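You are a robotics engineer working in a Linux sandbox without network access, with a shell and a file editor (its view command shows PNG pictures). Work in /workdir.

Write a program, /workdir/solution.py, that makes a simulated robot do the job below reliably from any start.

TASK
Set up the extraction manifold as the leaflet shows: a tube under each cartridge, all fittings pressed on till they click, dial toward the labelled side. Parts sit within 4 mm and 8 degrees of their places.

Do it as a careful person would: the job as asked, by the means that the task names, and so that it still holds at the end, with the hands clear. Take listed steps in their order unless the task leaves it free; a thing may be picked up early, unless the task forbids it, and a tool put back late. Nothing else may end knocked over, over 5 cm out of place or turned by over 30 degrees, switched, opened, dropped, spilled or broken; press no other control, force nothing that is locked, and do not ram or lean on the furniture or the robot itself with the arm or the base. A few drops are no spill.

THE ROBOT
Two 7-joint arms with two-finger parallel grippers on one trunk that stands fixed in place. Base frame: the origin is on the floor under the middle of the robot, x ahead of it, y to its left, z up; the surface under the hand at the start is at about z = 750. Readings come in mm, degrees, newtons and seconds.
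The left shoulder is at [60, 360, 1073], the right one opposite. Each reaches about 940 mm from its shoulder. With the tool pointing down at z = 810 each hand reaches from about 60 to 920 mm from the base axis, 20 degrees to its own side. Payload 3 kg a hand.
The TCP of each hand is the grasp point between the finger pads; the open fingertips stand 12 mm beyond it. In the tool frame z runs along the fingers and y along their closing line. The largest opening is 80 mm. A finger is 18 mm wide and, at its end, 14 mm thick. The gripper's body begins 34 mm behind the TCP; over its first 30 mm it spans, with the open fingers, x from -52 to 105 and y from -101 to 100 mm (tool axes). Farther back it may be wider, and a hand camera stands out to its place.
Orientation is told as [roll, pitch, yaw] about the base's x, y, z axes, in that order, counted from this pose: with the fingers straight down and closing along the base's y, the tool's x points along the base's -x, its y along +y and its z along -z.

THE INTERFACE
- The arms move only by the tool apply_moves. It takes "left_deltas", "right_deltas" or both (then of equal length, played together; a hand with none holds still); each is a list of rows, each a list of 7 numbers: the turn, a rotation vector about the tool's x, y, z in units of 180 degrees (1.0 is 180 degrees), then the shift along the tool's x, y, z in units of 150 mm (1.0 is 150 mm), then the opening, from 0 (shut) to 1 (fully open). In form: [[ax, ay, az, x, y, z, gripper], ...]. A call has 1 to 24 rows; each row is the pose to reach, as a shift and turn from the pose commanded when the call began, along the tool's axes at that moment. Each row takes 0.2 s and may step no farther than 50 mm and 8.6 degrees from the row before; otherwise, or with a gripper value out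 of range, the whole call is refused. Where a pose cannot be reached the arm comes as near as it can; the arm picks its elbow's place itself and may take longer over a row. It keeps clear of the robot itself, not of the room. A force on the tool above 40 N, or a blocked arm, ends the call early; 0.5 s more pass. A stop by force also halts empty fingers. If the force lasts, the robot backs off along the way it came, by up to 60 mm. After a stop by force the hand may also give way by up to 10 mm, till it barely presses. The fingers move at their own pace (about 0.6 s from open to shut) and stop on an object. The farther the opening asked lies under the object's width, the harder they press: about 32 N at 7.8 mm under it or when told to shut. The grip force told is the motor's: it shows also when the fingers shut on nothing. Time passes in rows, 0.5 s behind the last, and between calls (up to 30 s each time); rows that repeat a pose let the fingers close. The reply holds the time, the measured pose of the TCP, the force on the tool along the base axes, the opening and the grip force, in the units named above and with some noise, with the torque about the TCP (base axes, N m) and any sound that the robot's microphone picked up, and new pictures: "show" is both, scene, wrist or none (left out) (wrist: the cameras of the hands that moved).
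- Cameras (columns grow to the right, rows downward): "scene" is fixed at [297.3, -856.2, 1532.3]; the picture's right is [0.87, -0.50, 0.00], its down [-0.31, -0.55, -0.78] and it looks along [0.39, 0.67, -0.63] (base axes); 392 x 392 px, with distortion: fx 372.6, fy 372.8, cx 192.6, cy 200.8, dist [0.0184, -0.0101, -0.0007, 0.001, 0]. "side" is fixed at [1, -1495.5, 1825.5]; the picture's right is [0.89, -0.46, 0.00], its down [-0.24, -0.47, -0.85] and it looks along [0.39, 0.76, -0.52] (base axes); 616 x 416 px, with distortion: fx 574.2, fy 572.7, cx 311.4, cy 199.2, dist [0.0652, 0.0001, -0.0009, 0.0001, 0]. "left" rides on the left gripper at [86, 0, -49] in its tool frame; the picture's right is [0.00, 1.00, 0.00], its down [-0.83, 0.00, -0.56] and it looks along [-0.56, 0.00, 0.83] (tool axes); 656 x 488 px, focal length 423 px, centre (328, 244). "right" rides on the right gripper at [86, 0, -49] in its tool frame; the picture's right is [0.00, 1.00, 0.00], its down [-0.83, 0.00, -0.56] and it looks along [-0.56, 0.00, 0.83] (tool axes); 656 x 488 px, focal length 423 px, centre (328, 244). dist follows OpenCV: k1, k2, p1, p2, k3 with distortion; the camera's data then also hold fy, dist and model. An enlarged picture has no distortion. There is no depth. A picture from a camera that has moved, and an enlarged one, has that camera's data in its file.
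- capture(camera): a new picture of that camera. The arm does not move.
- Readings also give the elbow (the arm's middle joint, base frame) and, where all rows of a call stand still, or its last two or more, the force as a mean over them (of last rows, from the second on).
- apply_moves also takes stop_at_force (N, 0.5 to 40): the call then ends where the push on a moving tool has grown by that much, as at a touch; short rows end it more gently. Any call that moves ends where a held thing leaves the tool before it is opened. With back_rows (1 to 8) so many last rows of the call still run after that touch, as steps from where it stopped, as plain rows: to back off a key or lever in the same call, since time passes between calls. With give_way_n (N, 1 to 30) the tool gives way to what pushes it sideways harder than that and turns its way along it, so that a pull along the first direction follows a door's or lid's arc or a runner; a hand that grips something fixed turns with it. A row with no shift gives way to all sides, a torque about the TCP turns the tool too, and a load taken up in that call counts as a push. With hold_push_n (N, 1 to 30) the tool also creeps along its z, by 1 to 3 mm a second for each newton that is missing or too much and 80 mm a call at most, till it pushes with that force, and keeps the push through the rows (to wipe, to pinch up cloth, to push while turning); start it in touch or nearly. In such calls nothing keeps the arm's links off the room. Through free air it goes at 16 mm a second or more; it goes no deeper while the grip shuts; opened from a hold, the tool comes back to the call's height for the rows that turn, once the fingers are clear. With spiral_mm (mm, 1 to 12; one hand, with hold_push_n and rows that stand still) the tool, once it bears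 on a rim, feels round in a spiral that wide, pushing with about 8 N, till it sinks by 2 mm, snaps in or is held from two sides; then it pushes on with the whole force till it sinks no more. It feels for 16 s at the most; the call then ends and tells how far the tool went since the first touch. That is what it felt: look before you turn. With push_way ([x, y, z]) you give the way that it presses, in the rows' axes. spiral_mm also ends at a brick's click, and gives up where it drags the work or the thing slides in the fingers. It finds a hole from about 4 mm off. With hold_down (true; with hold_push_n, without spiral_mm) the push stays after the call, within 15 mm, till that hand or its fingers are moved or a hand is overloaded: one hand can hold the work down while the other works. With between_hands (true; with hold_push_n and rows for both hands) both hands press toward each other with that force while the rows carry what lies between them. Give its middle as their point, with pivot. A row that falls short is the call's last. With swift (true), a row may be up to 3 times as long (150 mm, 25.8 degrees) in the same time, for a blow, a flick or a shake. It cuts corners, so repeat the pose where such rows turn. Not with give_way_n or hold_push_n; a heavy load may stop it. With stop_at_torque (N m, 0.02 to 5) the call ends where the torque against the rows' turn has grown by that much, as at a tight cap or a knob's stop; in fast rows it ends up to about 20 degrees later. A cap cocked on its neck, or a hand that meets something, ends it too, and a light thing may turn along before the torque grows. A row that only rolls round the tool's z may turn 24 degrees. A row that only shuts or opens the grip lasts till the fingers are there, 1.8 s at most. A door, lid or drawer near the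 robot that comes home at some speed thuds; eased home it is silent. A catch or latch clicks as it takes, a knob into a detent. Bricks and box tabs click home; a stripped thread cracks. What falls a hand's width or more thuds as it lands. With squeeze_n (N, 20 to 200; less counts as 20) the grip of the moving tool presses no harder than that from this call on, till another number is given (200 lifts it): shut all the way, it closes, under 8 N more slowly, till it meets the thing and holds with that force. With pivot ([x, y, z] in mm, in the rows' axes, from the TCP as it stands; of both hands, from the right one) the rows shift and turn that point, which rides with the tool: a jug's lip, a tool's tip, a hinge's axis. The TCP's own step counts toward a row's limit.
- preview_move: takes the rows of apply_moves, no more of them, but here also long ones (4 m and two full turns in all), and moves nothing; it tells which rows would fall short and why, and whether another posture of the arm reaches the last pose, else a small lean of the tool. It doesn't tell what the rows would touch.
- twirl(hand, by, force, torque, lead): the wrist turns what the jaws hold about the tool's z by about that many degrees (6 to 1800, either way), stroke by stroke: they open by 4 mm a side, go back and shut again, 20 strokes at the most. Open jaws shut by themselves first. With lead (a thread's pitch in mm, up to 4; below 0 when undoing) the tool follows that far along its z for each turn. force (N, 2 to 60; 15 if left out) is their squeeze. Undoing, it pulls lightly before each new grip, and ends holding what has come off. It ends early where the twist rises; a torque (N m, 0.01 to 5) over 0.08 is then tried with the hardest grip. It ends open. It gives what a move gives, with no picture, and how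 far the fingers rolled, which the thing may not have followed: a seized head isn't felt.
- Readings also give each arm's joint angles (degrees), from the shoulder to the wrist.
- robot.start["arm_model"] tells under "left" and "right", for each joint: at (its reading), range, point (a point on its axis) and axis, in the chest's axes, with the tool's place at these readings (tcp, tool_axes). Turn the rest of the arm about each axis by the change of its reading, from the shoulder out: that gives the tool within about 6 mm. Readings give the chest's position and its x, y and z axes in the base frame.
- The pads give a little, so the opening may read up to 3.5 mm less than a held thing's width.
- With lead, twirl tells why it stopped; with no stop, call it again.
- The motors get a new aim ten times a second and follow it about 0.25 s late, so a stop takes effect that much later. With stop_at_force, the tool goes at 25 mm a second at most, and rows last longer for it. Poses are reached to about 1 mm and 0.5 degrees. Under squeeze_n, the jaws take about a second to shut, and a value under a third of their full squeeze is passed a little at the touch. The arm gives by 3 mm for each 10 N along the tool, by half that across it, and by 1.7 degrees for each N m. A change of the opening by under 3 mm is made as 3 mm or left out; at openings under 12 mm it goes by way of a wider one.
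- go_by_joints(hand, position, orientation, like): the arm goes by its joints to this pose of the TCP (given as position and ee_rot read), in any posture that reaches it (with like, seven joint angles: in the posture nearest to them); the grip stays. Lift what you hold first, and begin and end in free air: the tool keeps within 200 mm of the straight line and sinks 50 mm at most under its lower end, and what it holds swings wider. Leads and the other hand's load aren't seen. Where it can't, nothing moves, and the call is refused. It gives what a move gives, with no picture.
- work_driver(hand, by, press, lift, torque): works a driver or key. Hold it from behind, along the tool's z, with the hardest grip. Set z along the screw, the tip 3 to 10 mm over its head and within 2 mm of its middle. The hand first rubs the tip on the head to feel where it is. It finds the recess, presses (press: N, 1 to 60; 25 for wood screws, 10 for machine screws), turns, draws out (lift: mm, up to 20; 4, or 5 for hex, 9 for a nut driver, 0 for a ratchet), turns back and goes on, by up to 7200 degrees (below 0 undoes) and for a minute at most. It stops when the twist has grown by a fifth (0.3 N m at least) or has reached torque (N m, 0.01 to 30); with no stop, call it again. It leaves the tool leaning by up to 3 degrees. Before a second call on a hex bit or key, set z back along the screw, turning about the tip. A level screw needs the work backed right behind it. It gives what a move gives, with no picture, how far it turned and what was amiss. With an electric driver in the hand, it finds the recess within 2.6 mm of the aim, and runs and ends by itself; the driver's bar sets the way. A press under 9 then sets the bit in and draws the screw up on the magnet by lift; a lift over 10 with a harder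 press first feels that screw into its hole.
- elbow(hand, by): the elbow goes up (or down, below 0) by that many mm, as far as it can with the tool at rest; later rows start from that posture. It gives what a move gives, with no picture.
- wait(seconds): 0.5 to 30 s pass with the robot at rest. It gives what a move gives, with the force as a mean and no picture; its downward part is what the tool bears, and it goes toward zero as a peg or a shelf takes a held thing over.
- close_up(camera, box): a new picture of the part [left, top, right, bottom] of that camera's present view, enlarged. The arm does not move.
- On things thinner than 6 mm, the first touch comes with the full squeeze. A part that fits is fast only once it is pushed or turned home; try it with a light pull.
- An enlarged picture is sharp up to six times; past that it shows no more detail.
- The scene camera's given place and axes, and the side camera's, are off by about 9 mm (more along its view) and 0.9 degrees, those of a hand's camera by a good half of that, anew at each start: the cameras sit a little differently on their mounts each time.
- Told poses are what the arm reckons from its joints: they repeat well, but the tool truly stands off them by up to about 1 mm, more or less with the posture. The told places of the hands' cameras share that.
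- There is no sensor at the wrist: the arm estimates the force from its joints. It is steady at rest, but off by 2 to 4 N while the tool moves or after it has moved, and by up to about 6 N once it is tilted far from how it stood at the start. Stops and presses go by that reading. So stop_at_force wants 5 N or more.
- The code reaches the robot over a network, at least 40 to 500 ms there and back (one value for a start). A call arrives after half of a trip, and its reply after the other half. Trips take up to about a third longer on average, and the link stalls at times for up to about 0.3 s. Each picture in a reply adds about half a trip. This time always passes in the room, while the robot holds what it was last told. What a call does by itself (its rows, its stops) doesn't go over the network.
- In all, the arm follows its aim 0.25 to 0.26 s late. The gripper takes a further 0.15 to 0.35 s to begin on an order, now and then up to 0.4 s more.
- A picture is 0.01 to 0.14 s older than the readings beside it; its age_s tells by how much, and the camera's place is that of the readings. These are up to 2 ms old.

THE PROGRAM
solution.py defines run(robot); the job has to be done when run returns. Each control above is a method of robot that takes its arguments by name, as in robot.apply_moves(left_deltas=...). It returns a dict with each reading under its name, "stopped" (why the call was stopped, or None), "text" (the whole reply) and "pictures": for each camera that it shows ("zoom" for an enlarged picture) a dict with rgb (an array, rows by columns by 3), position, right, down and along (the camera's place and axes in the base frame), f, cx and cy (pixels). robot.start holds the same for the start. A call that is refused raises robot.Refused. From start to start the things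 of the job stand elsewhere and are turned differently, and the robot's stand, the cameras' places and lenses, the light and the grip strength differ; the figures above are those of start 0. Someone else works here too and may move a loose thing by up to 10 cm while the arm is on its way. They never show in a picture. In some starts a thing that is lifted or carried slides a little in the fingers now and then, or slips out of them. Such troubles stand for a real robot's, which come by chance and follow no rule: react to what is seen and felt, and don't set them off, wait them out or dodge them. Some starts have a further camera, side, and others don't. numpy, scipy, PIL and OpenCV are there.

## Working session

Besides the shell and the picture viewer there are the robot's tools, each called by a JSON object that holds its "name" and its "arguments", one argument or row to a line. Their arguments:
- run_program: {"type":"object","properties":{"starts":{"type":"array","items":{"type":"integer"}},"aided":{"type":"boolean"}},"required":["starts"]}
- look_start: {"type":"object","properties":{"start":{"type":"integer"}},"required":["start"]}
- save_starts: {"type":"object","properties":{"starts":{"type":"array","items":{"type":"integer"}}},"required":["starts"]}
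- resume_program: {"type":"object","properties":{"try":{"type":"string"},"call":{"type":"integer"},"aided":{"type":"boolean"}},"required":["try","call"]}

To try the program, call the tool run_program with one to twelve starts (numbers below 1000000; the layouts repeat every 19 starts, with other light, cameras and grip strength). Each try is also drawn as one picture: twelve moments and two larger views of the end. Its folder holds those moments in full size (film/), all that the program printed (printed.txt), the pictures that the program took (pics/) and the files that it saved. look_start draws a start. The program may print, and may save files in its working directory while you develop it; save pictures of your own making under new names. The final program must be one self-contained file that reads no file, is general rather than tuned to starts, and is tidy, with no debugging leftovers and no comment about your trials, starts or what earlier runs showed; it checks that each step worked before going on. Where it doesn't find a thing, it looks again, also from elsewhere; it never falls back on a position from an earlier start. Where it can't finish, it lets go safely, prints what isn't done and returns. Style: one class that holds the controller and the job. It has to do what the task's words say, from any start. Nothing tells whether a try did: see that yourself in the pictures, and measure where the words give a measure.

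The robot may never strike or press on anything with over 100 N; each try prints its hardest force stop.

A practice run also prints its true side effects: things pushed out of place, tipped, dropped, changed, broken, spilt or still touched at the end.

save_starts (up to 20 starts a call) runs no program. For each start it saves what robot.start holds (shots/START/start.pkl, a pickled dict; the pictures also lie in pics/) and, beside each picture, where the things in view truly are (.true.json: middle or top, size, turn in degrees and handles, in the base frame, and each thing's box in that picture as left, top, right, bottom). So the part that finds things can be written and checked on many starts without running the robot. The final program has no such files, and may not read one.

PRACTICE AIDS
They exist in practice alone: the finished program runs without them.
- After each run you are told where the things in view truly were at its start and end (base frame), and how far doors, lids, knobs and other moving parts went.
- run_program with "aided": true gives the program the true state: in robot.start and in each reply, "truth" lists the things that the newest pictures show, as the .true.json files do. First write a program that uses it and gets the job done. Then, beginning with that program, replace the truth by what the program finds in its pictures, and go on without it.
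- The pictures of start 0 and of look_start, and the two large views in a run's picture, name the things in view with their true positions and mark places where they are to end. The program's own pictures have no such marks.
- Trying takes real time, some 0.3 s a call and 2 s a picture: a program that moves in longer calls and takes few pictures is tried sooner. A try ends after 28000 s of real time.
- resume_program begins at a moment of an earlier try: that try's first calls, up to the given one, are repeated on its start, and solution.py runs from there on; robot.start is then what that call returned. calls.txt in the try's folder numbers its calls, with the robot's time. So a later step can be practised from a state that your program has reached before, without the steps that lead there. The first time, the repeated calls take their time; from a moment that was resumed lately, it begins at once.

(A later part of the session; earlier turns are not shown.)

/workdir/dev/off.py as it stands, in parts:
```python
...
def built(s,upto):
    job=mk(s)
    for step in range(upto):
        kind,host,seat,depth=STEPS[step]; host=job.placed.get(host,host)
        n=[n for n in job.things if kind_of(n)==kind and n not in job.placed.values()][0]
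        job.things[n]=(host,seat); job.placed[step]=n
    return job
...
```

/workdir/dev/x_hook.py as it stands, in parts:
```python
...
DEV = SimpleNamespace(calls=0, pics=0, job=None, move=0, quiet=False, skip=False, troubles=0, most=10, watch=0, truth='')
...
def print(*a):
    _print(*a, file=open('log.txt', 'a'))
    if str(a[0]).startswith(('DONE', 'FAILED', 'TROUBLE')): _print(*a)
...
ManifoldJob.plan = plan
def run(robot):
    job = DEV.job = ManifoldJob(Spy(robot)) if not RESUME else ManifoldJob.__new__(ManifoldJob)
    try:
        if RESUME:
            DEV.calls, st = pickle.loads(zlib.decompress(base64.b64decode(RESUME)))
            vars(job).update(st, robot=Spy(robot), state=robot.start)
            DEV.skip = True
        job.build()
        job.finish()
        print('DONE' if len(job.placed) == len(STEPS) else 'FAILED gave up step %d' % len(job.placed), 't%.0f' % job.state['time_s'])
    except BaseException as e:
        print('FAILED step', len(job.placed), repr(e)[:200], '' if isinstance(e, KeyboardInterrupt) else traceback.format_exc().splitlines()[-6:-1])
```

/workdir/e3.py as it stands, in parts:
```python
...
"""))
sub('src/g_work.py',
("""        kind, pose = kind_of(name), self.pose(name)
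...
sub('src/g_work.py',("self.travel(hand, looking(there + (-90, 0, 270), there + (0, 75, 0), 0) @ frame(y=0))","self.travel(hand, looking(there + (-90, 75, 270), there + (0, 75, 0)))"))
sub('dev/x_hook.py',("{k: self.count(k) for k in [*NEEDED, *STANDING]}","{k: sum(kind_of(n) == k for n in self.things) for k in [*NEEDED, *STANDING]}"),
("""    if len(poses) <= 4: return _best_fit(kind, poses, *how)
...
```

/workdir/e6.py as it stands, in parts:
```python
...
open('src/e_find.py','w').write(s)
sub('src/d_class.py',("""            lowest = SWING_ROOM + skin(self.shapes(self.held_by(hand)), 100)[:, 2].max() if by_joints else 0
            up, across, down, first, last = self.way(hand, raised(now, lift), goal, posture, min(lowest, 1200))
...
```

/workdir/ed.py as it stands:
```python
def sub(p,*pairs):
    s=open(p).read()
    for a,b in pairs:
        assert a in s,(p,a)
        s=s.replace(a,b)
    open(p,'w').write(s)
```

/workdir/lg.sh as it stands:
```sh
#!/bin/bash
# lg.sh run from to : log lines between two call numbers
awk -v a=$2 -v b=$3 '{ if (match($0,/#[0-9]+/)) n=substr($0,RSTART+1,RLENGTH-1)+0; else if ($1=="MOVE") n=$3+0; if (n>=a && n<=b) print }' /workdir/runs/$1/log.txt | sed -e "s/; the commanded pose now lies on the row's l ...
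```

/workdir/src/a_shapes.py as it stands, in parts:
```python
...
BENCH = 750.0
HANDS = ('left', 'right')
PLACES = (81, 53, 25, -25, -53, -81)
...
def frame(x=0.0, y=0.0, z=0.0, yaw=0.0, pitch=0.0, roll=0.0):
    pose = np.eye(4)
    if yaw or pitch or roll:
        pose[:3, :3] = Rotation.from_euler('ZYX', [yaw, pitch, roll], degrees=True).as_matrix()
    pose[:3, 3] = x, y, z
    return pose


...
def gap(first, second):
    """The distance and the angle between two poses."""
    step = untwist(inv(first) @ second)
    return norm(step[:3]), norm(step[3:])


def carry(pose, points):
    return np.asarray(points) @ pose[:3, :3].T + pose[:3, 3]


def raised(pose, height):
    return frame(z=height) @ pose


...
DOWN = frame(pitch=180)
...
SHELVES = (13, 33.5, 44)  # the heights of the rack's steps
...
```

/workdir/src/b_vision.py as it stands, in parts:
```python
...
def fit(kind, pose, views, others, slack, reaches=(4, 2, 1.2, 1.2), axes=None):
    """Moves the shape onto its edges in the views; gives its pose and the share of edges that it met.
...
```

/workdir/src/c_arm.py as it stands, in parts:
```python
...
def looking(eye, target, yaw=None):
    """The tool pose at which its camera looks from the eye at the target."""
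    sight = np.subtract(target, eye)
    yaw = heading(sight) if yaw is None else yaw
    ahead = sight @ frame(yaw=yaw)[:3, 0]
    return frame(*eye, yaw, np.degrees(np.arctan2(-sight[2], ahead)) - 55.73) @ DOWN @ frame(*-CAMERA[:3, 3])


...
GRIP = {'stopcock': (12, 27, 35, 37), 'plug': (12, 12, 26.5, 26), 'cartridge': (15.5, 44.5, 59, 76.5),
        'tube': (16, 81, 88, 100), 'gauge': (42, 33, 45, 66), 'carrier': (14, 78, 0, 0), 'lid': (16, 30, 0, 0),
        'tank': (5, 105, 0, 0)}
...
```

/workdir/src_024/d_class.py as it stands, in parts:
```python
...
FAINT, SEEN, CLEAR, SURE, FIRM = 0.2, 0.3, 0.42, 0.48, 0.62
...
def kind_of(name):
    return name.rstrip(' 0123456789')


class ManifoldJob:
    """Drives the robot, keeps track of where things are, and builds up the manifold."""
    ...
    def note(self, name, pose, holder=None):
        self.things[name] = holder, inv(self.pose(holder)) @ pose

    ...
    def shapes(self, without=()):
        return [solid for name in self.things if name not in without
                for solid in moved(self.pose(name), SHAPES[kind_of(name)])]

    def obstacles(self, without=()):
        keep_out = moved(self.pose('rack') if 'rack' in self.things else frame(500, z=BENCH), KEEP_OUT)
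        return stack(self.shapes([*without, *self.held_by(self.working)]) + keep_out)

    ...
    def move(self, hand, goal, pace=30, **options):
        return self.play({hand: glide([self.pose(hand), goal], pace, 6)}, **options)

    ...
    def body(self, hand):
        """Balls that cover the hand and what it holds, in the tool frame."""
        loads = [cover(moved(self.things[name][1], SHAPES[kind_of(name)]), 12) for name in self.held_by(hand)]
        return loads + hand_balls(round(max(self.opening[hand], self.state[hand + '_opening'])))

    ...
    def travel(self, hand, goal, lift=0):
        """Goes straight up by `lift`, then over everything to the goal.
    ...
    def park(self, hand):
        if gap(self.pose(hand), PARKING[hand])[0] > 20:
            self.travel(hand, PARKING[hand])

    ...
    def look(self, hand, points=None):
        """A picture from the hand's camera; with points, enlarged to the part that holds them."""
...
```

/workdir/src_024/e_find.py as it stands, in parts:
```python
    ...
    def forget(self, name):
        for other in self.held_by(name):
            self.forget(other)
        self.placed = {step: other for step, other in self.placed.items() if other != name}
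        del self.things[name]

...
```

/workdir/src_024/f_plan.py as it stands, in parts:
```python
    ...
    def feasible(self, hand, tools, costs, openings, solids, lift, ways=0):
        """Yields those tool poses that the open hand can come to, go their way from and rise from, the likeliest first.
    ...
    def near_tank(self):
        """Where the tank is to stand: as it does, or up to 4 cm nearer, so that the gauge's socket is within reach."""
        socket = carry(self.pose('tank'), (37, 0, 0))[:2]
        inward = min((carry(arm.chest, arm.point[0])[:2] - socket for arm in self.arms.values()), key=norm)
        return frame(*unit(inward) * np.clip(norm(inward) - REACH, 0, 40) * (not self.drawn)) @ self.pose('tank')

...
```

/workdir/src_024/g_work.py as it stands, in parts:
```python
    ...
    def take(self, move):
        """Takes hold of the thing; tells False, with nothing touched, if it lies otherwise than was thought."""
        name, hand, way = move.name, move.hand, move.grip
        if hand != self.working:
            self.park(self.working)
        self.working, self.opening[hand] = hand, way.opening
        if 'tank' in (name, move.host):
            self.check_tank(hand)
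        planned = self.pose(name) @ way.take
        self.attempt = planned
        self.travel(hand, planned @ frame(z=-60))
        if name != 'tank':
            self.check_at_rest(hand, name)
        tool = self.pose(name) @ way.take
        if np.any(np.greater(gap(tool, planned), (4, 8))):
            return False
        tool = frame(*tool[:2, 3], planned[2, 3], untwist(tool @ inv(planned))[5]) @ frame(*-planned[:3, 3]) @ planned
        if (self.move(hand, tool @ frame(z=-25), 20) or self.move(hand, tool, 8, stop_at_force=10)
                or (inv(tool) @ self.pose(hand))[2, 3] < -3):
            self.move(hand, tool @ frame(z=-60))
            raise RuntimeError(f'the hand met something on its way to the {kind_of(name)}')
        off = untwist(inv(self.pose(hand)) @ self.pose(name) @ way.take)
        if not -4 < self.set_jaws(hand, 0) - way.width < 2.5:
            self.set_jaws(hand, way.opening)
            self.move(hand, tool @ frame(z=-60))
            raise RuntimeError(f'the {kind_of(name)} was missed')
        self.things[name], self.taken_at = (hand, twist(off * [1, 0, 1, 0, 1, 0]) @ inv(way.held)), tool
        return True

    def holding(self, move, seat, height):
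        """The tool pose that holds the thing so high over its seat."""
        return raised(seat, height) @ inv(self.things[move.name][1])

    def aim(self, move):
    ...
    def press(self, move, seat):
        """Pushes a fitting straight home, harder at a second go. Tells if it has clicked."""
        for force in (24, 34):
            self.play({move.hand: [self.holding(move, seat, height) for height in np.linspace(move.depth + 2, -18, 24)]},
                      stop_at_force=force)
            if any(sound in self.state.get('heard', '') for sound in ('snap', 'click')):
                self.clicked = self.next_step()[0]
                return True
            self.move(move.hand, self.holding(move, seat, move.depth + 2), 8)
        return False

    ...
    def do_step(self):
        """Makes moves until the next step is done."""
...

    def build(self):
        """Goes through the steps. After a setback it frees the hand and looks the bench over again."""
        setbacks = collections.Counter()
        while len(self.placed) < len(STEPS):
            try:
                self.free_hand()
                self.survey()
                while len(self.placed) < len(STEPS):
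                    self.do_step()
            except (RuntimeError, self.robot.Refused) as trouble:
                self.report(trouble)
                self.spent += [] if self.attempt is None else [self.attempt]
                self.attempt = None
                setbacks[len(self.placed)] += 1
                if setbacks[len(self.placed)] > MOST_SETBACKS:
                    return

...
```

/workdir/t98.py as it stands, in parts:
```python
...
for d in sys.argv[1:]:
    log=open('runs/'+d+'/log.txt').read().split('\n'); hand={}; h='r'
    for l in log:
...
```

```bash
cd /workdir; grep -c "stop_at_force': 24" runs/02[0-4]_*/log.txt | awk -F: '{s+=$2} END {print s, "presses"}'; grep -B3 -A2 "stop_at_force': 34" runs/019_*/log.txt runs/02[0-4]_*/log.txt | grep -v TEXT | sed -e 's#runs/##; s#/log.txt##; s/  */ /g; s/; the commanded.*got//' | cut -c1-170 | head -60
```

```text
270 presses
019_start103- fit v488 lid 0.78 d[1.7 0.9 0.4] r[ 0. -0. 0.1]
019_start103- #489 t860 r apply n24 {'stop_at_force': 24} p[ 756.5 -342.9 908.8] F[-0.3 -0.4 0.5] o11.2 g39 stopped in row 20 (right hand): FORCE 
019_start103- #490 t861 r apply n2 p[ 755.8 -343.8 915.7] F[ 1.3 0. -1.6] o11.2 g39 
019_start103: #491 t866 r apply n24 {'stop_at_force': 34} p[ 757.1 -342.7 905.4] F[-12.3 -1.7 27.3] o11.2 g39 {'heard': 'snap'}
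019_start103- #492 t867 r apply n1 p[ 757.1 -342.7 905.4] F[-6.6 -1.4 13.8] o11.2 g39 
019_start103- #493 t870 r apply n1 p[ 757. -342.7 905.5] F[-0.1 -0.9 0.2] o22.2 g0 
--
019_start104- fit v522 lid 0.83 d[ 0.5 -0.3 0.3] r[ 0. -0. -0.]
019_start104- #523 t856 r apply n24 {'stop_at_force': 24} p[ 663.8 -381.5 908.7] F[-1.8 1.1 4.3] o11.3 g40 stopped in row 19 (right hand): FORCE 
019_start104- #524 t858 r apply n2 p[ 662.8 -380.4 915.4] F[-0.1 -0.2 -1.1] o11.3 g40 
019_start104: #525 t863 r apply n24 {'stop_at_force': 34} p[ 665.5 -381.2 904.7] F[-7.9 -1.3 30. ] o11.3 g40 {'heard': 'snap'}
019_start104- #526 t864 r apply n1 p[ 665.5 -381.2 904.7] F[-0.8 -1.2 12.4] o11.3 g39 
019_start104- #527 t866 r apply n1 p[ 665.4 -381.2 904.6] F[-0.5 -0.2 1.7] o22.4 g0 
--
022_start112- fit v475 lid 0.79 d[1. 0.4 0.3] r[ 0. -0. -0.1]
022_start112- #476 t830 r apply n24 {'stop_at_force': 24} p[ 716.2 -320.7 908.5] F[-0.9 0. 2.7] o11.5 g31 stopped in row 20 (right hand): FORCE {'stops so far': '1, the h
022_start112- #477 t831 r apply n2 p[ 715.1 -320.9 916.5] F[ 1. 0.4 -2. ] o11.5 g32 {'stops so far': '1, the hardest at 40 N'}
022_start112: #478 t836 r apply n24 {'stop_at_force': 34} p[ 716.8 -320.4 905.2] F[-8.4 -1.8 27.3] o11.5 g31 {'heard': 'snap', 'stops so far': '1, the hardest at 40 N', '
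022_start112- #479 t837 r apply n1 p[ 716.8 -320.4 905.2] F[-3.1 -1.3 14.5] o11.5 g31 {'stops so far': '1, the hardest at 40 N', 'T': [0.04, 0.01, 0.08]}
022_start112- #480 t839 r apply n1 p[ 716.6 -320.3 905.2] F[ 0.3 -0.1 0.2] o35.5 g0 {'stops so far': '1, the hardest at 40 N'}
--
024_start125- fit v315 lid 0.68 d[-0.8 2.4 1.2] r[ 0. -0. -0.]
024_start125- #316 t564 r apply n24 {'stop_at_force': 24} p[ 620.4 -222.3 931. ] F[-2.3 -0.2 3.1] o10.2 g31 stopped in row 13 (right hand): FORCE 
024_start125- #317 t565 r apply n1 p[ 620.6 -222.3 933.1] F[-4. 0.3 2.1] o10.2 g31 
024_start125: #318 t570 r apply n24 {'stop_at_force': 34} p[ 625.7 -229.6 924.9] F[-3. 0. 1.8] o10.6 g31 stopped in row 22 (right hand): FORCE 
024_start125- #319 t571 r apply n3 p[ 621. -222.2 935.2] F[-0.5 -0.9 0.1] o10.6 g31 
024_start125- #320 t572 r apply n1 p[ 620.4 -222.1 946.8] F[-4.3 0.4 -0.3] o10.6 g31 
--
024_start126- fit v442 lid 0.73 d[1.6 0.1 0.4] r[ 0. -0. 0.2]
024_start126- #443 t786 r apply n24 {'stop_at_force': 24} p[ 571.3 -196. 908.7] F[-2.7 -1.4 3.4] o11.2 g40 stopped in row 18 (right hand): FORCE 
024_start126- #444 t788 r apply n2 p[ 570.5 -195.4 916. ] F[-1.5 0.2 0.8] o11.2 g40 
024_start126: #445 t793 r apply n24 {'stop_at_force': 34} p[ 571.5 -196.2 907. ] F[-1.2 0.3 3.7] o11.2 g40 stopped in row 22 (right hand): FORCE {'heard': 'snap'}
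024_start126- #446 t794 r apply n1 p[ 570.1 -196.5 906.8] F[-2. 0.1 0.6] o34.3 g0 
024_start126- #447 t796 r apply n4 p[ 570.5 -195.8 951.8] F[-1.8 -0.3 -0.6] o34.3 g0 
--
024_start132- fit v474 lid 0.87 d[-0.2 0.1 0.2] r[ 0. 0. -0.1]
024_start132- #475 t887 r apply n24 {'stop_at_force': 24} p[ 750. -304.1 908.5] F[-0.5 0. 3. ] o11.2 g33 stopped in row 21 (right hand): FORCE 
024_start132- #476 t888 r apply n2 p[ 748.4 -305.1 915.9] F[-0.1 -1.3 -0.6] o11.2 g33 
024_start132: #477 t894 r apply n24 {'stop_at_force': 34} p[ 749.7 -304.2 904.8] F[-8.2 -1.7 24.7] o11.2 g33 {'heard': 'snap', 'T': [-0.09, -0.08, 0.21]}
024_start132- #478 t895 r apply n1 p[ 749.5 -304.2 903.8] F[-2.6 -1.1 11.4] o11.2 g33 {'T': [-0.06, -0.19, 0.22]}
024_start132- #479 t897 r apply n1 p[ 749.3 -304.2 903.8] F[-0.7 -0.5 -0.2] o34.4 g0 
```

```bash
cd /workdir; sed -n '/^def pad_edges/,/^def edge_points/p' src/b_vision.py; grep -n "level" src/c_arm.py
```

```text
def pad_edges(views, mount, widest):
    """Points on the straight edges of the open pads (tool frame), and the pixels and pixel normals that they show at."""
    marks = np.array([[(6.75, y, 11.3), (0.61, 0, 0.79)] for y in np.arange(43, 48.5)]
                     + [[(9, 49, z), (0.55, 0.84, 0)] for z in range(-3, 9, 2)])
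    points, outward = np.vstack([marks, marks * [1, -1, 1]]).transpose(1, 0, 2)
    steady = SimpleNamespace(pose=CAMERA @ mount, focal=views[0].focal, centre=views[0].centre,
                             image=np.mean([view.image for view in views], 0))
    change, seen = np.tile(-TINTS[NAMES.index('dark')], (len(points), 1)), points
    for reach in (widest, 1):
        shifts, clear, _ = edge_shifts(steady, seen, outward, change, reach)
        seen = seen + shifts[:, None] * outward
    pixels = project(steady, seen)
    kept = (clear > 0.15) & inside(views[0], pixels, 5)
    return points[kept], pixels[kept], unit(project(steady, seen + outward) - pixels)[kept]


def camera_mount(views):
    """How the camera truly sits on its hand: all views must agree on the bench's speckles and on the pads.

    The pads' span tells its depth best, but is not believed where the speckles tell a quite different one.
    """
    def misses(error, any_span):
        for view in views:
            view.pose = view.told @ twist(error)
        apart = [at_height(first, pairs[:, 0], BENCH) - at_height(second, pairs[:, 1], BENCH)
                 for first, second, pairs in matches]
        on_hand = SimpleNamespace(pose=CAMERA @ twist(error), focal=views[0].focal, centre=views[0].centre)
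        beside = np.repeat(((project(on_hand, points * [1, 1 + any_span * error[6] / 100, 1]) - pixels) * normals).sum(1), 40)
        return np.concatenate([each[:, :2].ravel() for each in apart] + [beside, error / [10, 10, 10, 1, 1, 1, 10]])

    def solve(scale=0.7, any_span=False):
        found = least_squares(misses, error, loss='cauchy', f_scale=scale, args=(any_span,)).x
        misses(found, any_span)
        return found

    error, (points, pixels, normals) = np.zeros(7), (np.zeros((0, size)) for size in (3, 2, 2))
    for search, step, scales in ((26, 1.0, (6, 3, 1.5, 0.7)), (10, 1.0, (3, 1.5)), (5, 0.7, (1.5, 0.7))):
        matches = speckle_matches(views, search, step)
        for scale in scales:
            error = solve(scale)
        points, pixels, normals = pad_edges(views, twist(error), 2 + 0.7 * scales[0])
    return twist(solve(any_span=abs(solve(any_span=True)[2] - solve()[2]) > 2.5))


@functools.lru_cache(maxsize=None)
def edge_points(kind):
159:    level = BENCH + max(height for height in (0, *SHELVES) if not height or BENCH + height < body[:, 2].min() + 5)
161:        line = frame(*middle[:2], level + 2.5, yaw) @ frame(y=aside)
```

```bash
cd /workdir; ls -d runs/*118*; d=$(ls -d runs/*118* | tail -1); grep -n "MOVE\|TROUBLE" $d/log.txt | tail -32 | cut -c1-150; tail -3 $d/printed.txt
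```

```text
runs/022_start118
runs/023_start118
1:MOVE call 690 t1271 step 18: gauge 1 right -14/14r-31>-8/14r-31 to lid [37.  0. 21.] cost 2.3 
FAILED step 18 KeyError('middle') ['    self.state = self.robot.apply_moves(**rows, **options)', '                 ~~~~~~~~~~~~~~~~~~~~~~^^^^^^^^^^^^^^^^^^^', '  File "solution.py", line 1591, in call', "    print('      truth', [(e['name'][-9:], *np.round(e['middle'], 1).tolist()) for e in (t['things'] if isinstance(t, dict) else t) if DEV.truth in e['name']])", '                                                     ~^^^^^^^^^^']
```

```bash
cd /workdir; d=runs/022_start118; grep -n "MOVE\|TROUBLE" $d/log.txt | tail -14 | cut -c1-150; grep -h "cartridge" $d/log.txt | grep "fit v" | tail -24 | cut -c1-100; W=150 ./lg.sh 022_start118 690 730 | tail -32
```

```text
552:MOVE call 467 t836 step 14: cartridge 2 right 90/0>87/0 to stopcock 4 [ 0.  0. 29.] cost 0.2 
568:MOVE call 480 t861 step 15: cartridge 5 left -150/52>-90/-36 to rack [68. 42.  4.] cost 1.7 
594:MOVE call 501 t897 step 15: cartridge 5 left -30/0>-90/0 to stopcock 2 [ 0.  0. 29.] cost 0.2 
606:TROUBLE step 15 call 510 the stopcock is not where it was
627:MOVE call 535 t953 step 15: cartridge 5 right 135/-0>75/-0 to stopcock 2 [ 0.  0. 29.] cost 0.3 
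647:MOVE call 551 t986 step 16: cartridge 4 right 67/-0>87/-0 to rack [-83.2  -8.9   7.2] cost 4.5 
658:MOVE call 561 t1007 step 16: cartridge 4 right 86/51>15/-37 to rack [68. 42.  4.] cost 1.3 
687:TROUBLE step 16 call 584 the cartridge does not go in
712:TROUBLE step 16 call 603 the cartridge does not go in
731:MOVE call 626 t1170 step 16: cartridge 4 left 1/0>-95/1 to rack [-80.7   8.9   7.2] cost 1.6 
746:MOVE call 639 t1195 step 16: cartridge 4 left -96/51>-96/-37 to rack [68. 42.  4.] cost 1.2 
771:MOVE call 659 t1230 step 16: cartridge 4 right 129/-0>57/-1 to stopcock 5 [ 0.  0. 29.] cost 0.3 
794:MOVE call 677 t1265 step 17: cartridge 3 right 144/-0>89/-0 to stopcock 1 [ 0.  0. 29.] cost 0.1 
810:MOVE call 690 t1292 step 18: gauge 1 right -14/14r-31>-8/14r-31 to lid [37.  0. 21.] cost 2.3 
  fit v545 cartridge 0.85 d[ 0.1  0.2 -0.2] r[ 0.3 -0.  -0. ]
  fit v547 cartridge 0.86 d[-0.3  0.1 -0.1] r[0.  0.2 0.1]
  fit v551 cartridge 0.86 d[-0.2 -0.6  0. ] r[0.2 0.5 0.5]
  fit v553 cartridge 0.86 d[ 0.5  1.5 -0.2] r[ 0.1 -0.2  0. ]
  fit v561 cartridge 0.86 d[-0.7 -0.8  0.3] r[-0.3  0.  -0.6]
  fit v563 cartridge 0.85 d[ 0.  -0.3 -0.2] r[ 0.2 -0.   0. ]
  fit v570 cartridge 0.77 d[ 0.4 -0.   0.2] r[ 0.  -0.5  0.1]
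  fit v572 cartridge 0.73 d[ 0.  -0.1 -0.2] r[-0.   0.1 -0. ]
  fit v589 cartridge 0.65 d[-0.9 -0.5  0.3] r[-0.4  0.6  0.1]
  fit v591 cartridge 0.72 d[-1.1 -0.1  0.3] r[ 0.   0.8 -0.3]
  fit v631 cartridge 0.82 d[-0.3  0.5  0.8] r[-0.   0.8 -0.4]
  fit v639 cartridge 0.84 d[1.2 0.6 0.5] r[ 0.6 -0.1 -0.3]
  fit v643 cartridge 0.77 d[-0.4 -0.2 -0.5] r[-0.5  0.   0. ]
  fit v650 cartridge 0.84 d[ 0.   0.2 -0.1] r[ 0.2 -0.1 -0.2]
  fit v652 cartridge 0.84 d[ 0.8 -0.6  0.3] r[-0.5 -0.6 -0.6]
  fit v659 cartridge 0.87 d[-0.6 -0.4 -0. ] r[0.  0.4 0. ]
  fit v664 cartridge 0.88 d[-0.2  0.8  0.5] r[ 0.1  0.1 -0.2]
  fit v671 cartridge 0.79 d[0.5 0.3 0.5] r[ 0.3 -0.4 -0.3]
  fit v673 cartridge 0.85 d[-0.1 -0.4 -1.1] r[-0.2  0.1 -0.3]
  fit v677 cartridge 0.88 d[-0.2 -0.5  0.2] r[0.1 0.2 1. ]
  fit v679 cartridge 0.72 d[-0.8 -0.3  0.3] r[-0.3  0.6  1.9]
  fit v684 cartridge 0.79 d[-0.2  4.5  1.3] r[4.3 0.1 0.7]
  fit v686 cartridge 0.83 d[-0.1  0.2 -0.5] r[0.3 0.1 0.4]
  fit v690 cartridge 0.87 d[-0.  -0.9  0.1] r[-0.2  0.5 -1.1]
MOVE call 690 t1292 step 18: gauge 1 right -14/14r-31>-8/14r-31 to lid [37. 0. 21.] cost 2.3 
 #691 t1297 r n19 sw p[629.5 -3.1 879.3] F[ 0. -0.8 -1. ] o51.6 g0
 fit v692 gauge 0.76 d[-0.5 0.1 0.1] r[0.1 0.1 0. ]
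 #693 t1299 r n3 p[619.2 -19.8 850.2] F[ 0.4 -0.1 -0.3] o51.6 g0
 #694 t1301 r n5 {F10} p[610.4 -30.4 828.5] F[ 0.9 0.4 -0.6] o51.6 g0
 #695 t1303 r n1 p[610.6 -30.5 828.5] F[ 0.1 -0.7 -1. ] o40.5 g38
 #696 t1307 r n13 sw p[ 610. -214.2 956.7] F[ 0.1 -0.8 -0.8] o40.5 g38
 fit v697 gauge 0.71 d[-0.9 -0. 0.2] r[0.2 0.9 0.4]
 fit v697 lid 0.65 d[ 0.4 -2. 0.1] r[ 0. -0. 0.]
 #698 t1308 r n2 p[ 611.2 -215.1 943.2] F[-0.2 -1.6 -1. ] o40.5 g38
 fit v699 gauge 0.56 d[0.1 0.1 0.1] r[ 0. -0.1 0.2]
 fit v699 gauge 0.60 d[3.4 0.1 0.7] r[-0.7 -1.8 -0.8]
 fit v699 gauge 0.56 d[-1.2 0.7 0.7] r[0.6 0.5 2.4]
 fit v699 lid 0.73 d[ 0.4 -2. 0.1] r[ 0. -0. 0.1]
 #700 t1314 r n24 {F24} p[ 611.3 -215.9 929.7] F[ 1.5 -0.6 0.8] o40.5 g38 stopped in row 19: FORCE {'heard': 'snap', }
 #701 t1315 r n1 p[ 610.9 -216.6 928.3] F[ 0.4 -0.5 -0.1] o62.5 g0
 #702 t1317 r n4 p[ 610.7 -216.3 974.2] F[ 0.4 -0.8 -1.8] o62.5 g0
 fit v703 gauge 0.66 d[-0.2 -1.1 0.5] r[ 0. 0.1 -1.3]
 #704 t1321 r n15 sw p[ 330. -519.3 1101.1] F[ 0.1 -0.6 -1.3] o62.5 g0
The manifold is set up.
DONE t1321
```

```bash
cd /workdir; export OMP_NUM_THREADS=1; python - <<'P'
from ed import sub
sub('src/g_work.py',
('''        """Pushes a fitting straight home, harder at a second go. Tells if it has clicked."""
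        for force in (24, 34):
''','''        """Pushes a fitting straight home, harder at each go unless it bears on the rim. Tells if it has clicked."""
        for force in (24, 33, 38):
'''),
('''                return True
            self.move(move.hand, self.holding(move, seat, move.depth + 2), 8)
        return False
''','''                return True
            if self.pose(move.name)[2, 3] > seat[2, 3] + move.depth - 1.5:
                break
            self.move(move.hand, self.holding(move, seat, move.depth + 2), 8)
        return False
'''),
('''    def build(self):
''','''    def push_down(self, top):
        """Presses on a thing's top with the shut fingertips."""
        tools = np.array([top @ frame(z=27, yaw=spin) @ DOWN for spin in range(0, 360, 90)])
        for hand in sorted(HANDS, key=lambda hand: hand != self.working):
            for k, _, _ in self.feasible(hand, tools, np.zeros(len(tools)), 0, self.obstacles(), 10):
                if hand != self.working:
                    self.park(self.working)
                self.working, self.opening[hand] = hand, 0
                self.travel(hand, tools[k])
                self.move(hand, raised(tools[k], -32), 2, stop_at_force=24)
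                self.move(hand, raised(tools[k], 20))
                return

    def inspect(self):
        """Looks the finished row of cartridges over, and presses home any that stands proud of the others."""
        names = [name for _, name in sorted(self.placed.items()) if kind_of(name) == 'cartridge']
        seats = [self.pose('lid') @ frame(y=y, z=49) for y in PLACES[:5]]
        self.travel(self.working, self.pose('lid') @ looking((-160, 14, 215), (0, 14, 85), 0))
        view = self.look(self.working, np.vstack([carry(seat, [(0, 0, 0), (0, 0, 80)]) for seat in seats]))
        fits = [fit('cartridge', seat, [view], self.shapes([name]), IN_ROW) for name, seat in zip(names, seats)]
        level = np.median([pose[2, 3] for pose, _ in fits])
        for name, (pose, score) in zip(names, fits):
            if score < FAINT / 2:
                self.forget(name)
                raise RuntimeError('a cartridge has come off')
            if pose[2, 3] > level + 1.1:
                self.push_down(pose @ frame(z=GRIP['cartridge'][3]))

    def build(self):
'''),
('''                    self.do_step()
            except''','''                    self.do_step()
                self.inspect()
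            except'''))
sub('src/d_class.py',("ASKEW = ","IN_ROW = np.array([0.05, 2, 3, 0.3, 0.05, 0.05])\nASKEW = "))
sub('src/c_arm.py',("    level = BENCH + max(height for height in (0, *SHELVES) if not height or BENCH + height < body[:, 2].min() + 5)",
"    level = BENCH + max((height for height in SHELVES if BENCH + height < body[:, 2].min() + 5), default=0)"))
P
sed -n '/def fit(/,/slack = np.r_/p' src/b_vision.py
```

```text
def fit(kind, pose, views, others, slack, reaches=(4, 2, 1.2, 1.2), axes=None):
    """Moves the shape onto its edges in the views; gives its pose and the share of edges that it met.

    `slack` is how far it may shift along and turn about `axes` (if left out: level ones at its mark, x along
    a lying thing). A stopcock is also free to spin about its own axis.
    """
    if axes is None:
        axes = frame(*(pose @ SHAPES[kind][0][2])[:3, 3], heading(pose[:3, 2]))
    slack = np.r_[slack, 30 * (kind == 'stopcock')]
```

```bash
cd /workdir; export OMP_NUM_THREADS=1; python - <<'P'
from ed import sub
sub('src/g_work.py',("[view], self.shapes([name]), IN_ROW) for name","[view], self.shapes([name]), IN_ROW, axes=seat) for name"))
sub('dev/x_hook.py',("def run(robot):","""_inspect = ManifoldJob.inspect
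def inspect(self):
    _inspect(self)
    name = self.placed[13 + DEV.calls % 5]
    print('  test push', name)
    self.push_down(self.pose(name) @ frame(z=76.5))
    _inspect(self)
ManifoldJob.inspect = inspect
def run(robot):"""))
P
cat > m8.py <<'P'
exec(open('/workdir/dev/off.py').read())
for s in range(19):
    job=built(s,19); 
    if gap(job.near_tank(),job.pose('tank'))[0]>5: job.note('tank',job.near_tank())
    look=job.pose('lid')@looking((-160,14,215),(0,14,85),0); o=[]
    for h in HANDS: o.append(h[0]+str([round(c,1) for _,_,c in job.feasible(h,look[None],np.zeros(1),62,job.obstacles(),10)]))
    for k in range(13,18):
        top=job.pose(job.placed[k])@frame(z=76.5)
        tools=np.array([top@frame(z=27,yaw=spin)@DOWN for spin in range(0,360,90)])
        o.append('/'.join(str(len(list(job.feasible(h,tools,np.zeros(4),0,job.obstacles(),10)))) for h in HANDS))
    print(s,*o)
P
python m8.py; ./mk.sh
```

```text
0 l[] r[np.float64(0.1)] 0/4 0/4 0/4 0/4 0/4
1 l[] r[np.float64(0.1)] 0/4 0/4 0/4 0/4 0/4
2 l[np.float64(0.2)] r[np.float64(0.1)] 0/4 0/4 0/4 0/4 0/4
3 l[np.float64(0.2)] r[np.float64(0.1)] 3/4 0/4 0/4 0/4 0/4
4 l[np.float64(0.2)] r[np.float64(0.1)] 3/4 3/4 3/4 0/4 0/4
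5 l[np.float64(0.2)] r[np.float64(0.2)] 3/3 3/3 3/3 3/3 3/4
6 l[np.float64(0.2)] r[np.float64(0.1)] 3/4 0/4 0/4 0/4 0/4
7 l[] r[np.float64(0.1)] 0/4 0/4 0/4 0/4 0/4
8 l[] r[np.float64(0.1)] 0/4 0/4 0/4 0/4 0/4
9 l[] r[np.float64(0.1)] 0/4 0/4 0/4 0/4 0/4
10 l[] r[np.float64(0.1)] 0/4 0/4 0/4 0/4 0/4
11 l[np.float64(0.2)] r[np.float64(0.1)] 3/3 3/4 3/4 0/4 0/4
12 l[np.float64(0.2)] r[np.float64(0.2)] 3/3 3/3 3/3 3/3 3/4
13 l[np.float64(0.2)] r[np.float64(0.1)] 0/4 0/4 0/4 0/4 0/4
14 l[np.float64(0.2)] r[np.float64(0.1)] 0/4 0/4 0/4 0/4 0/4
15 l[np.float64(0.2)] r[np.float64(0.2)] 3/3 3/3 3/3 3/3 3/4
16 l[np.float64(0.2)] r[np.float64(0.1)] 0/4 0/4 0/4 0/4 0/4
17 l[] r[np.float64(0.1)] 0/4 0/4 0/4 0/4 0/4
18 l[] r[np.float64(0.1)] 0/4 0/4 0/4 0/4 0/4
```

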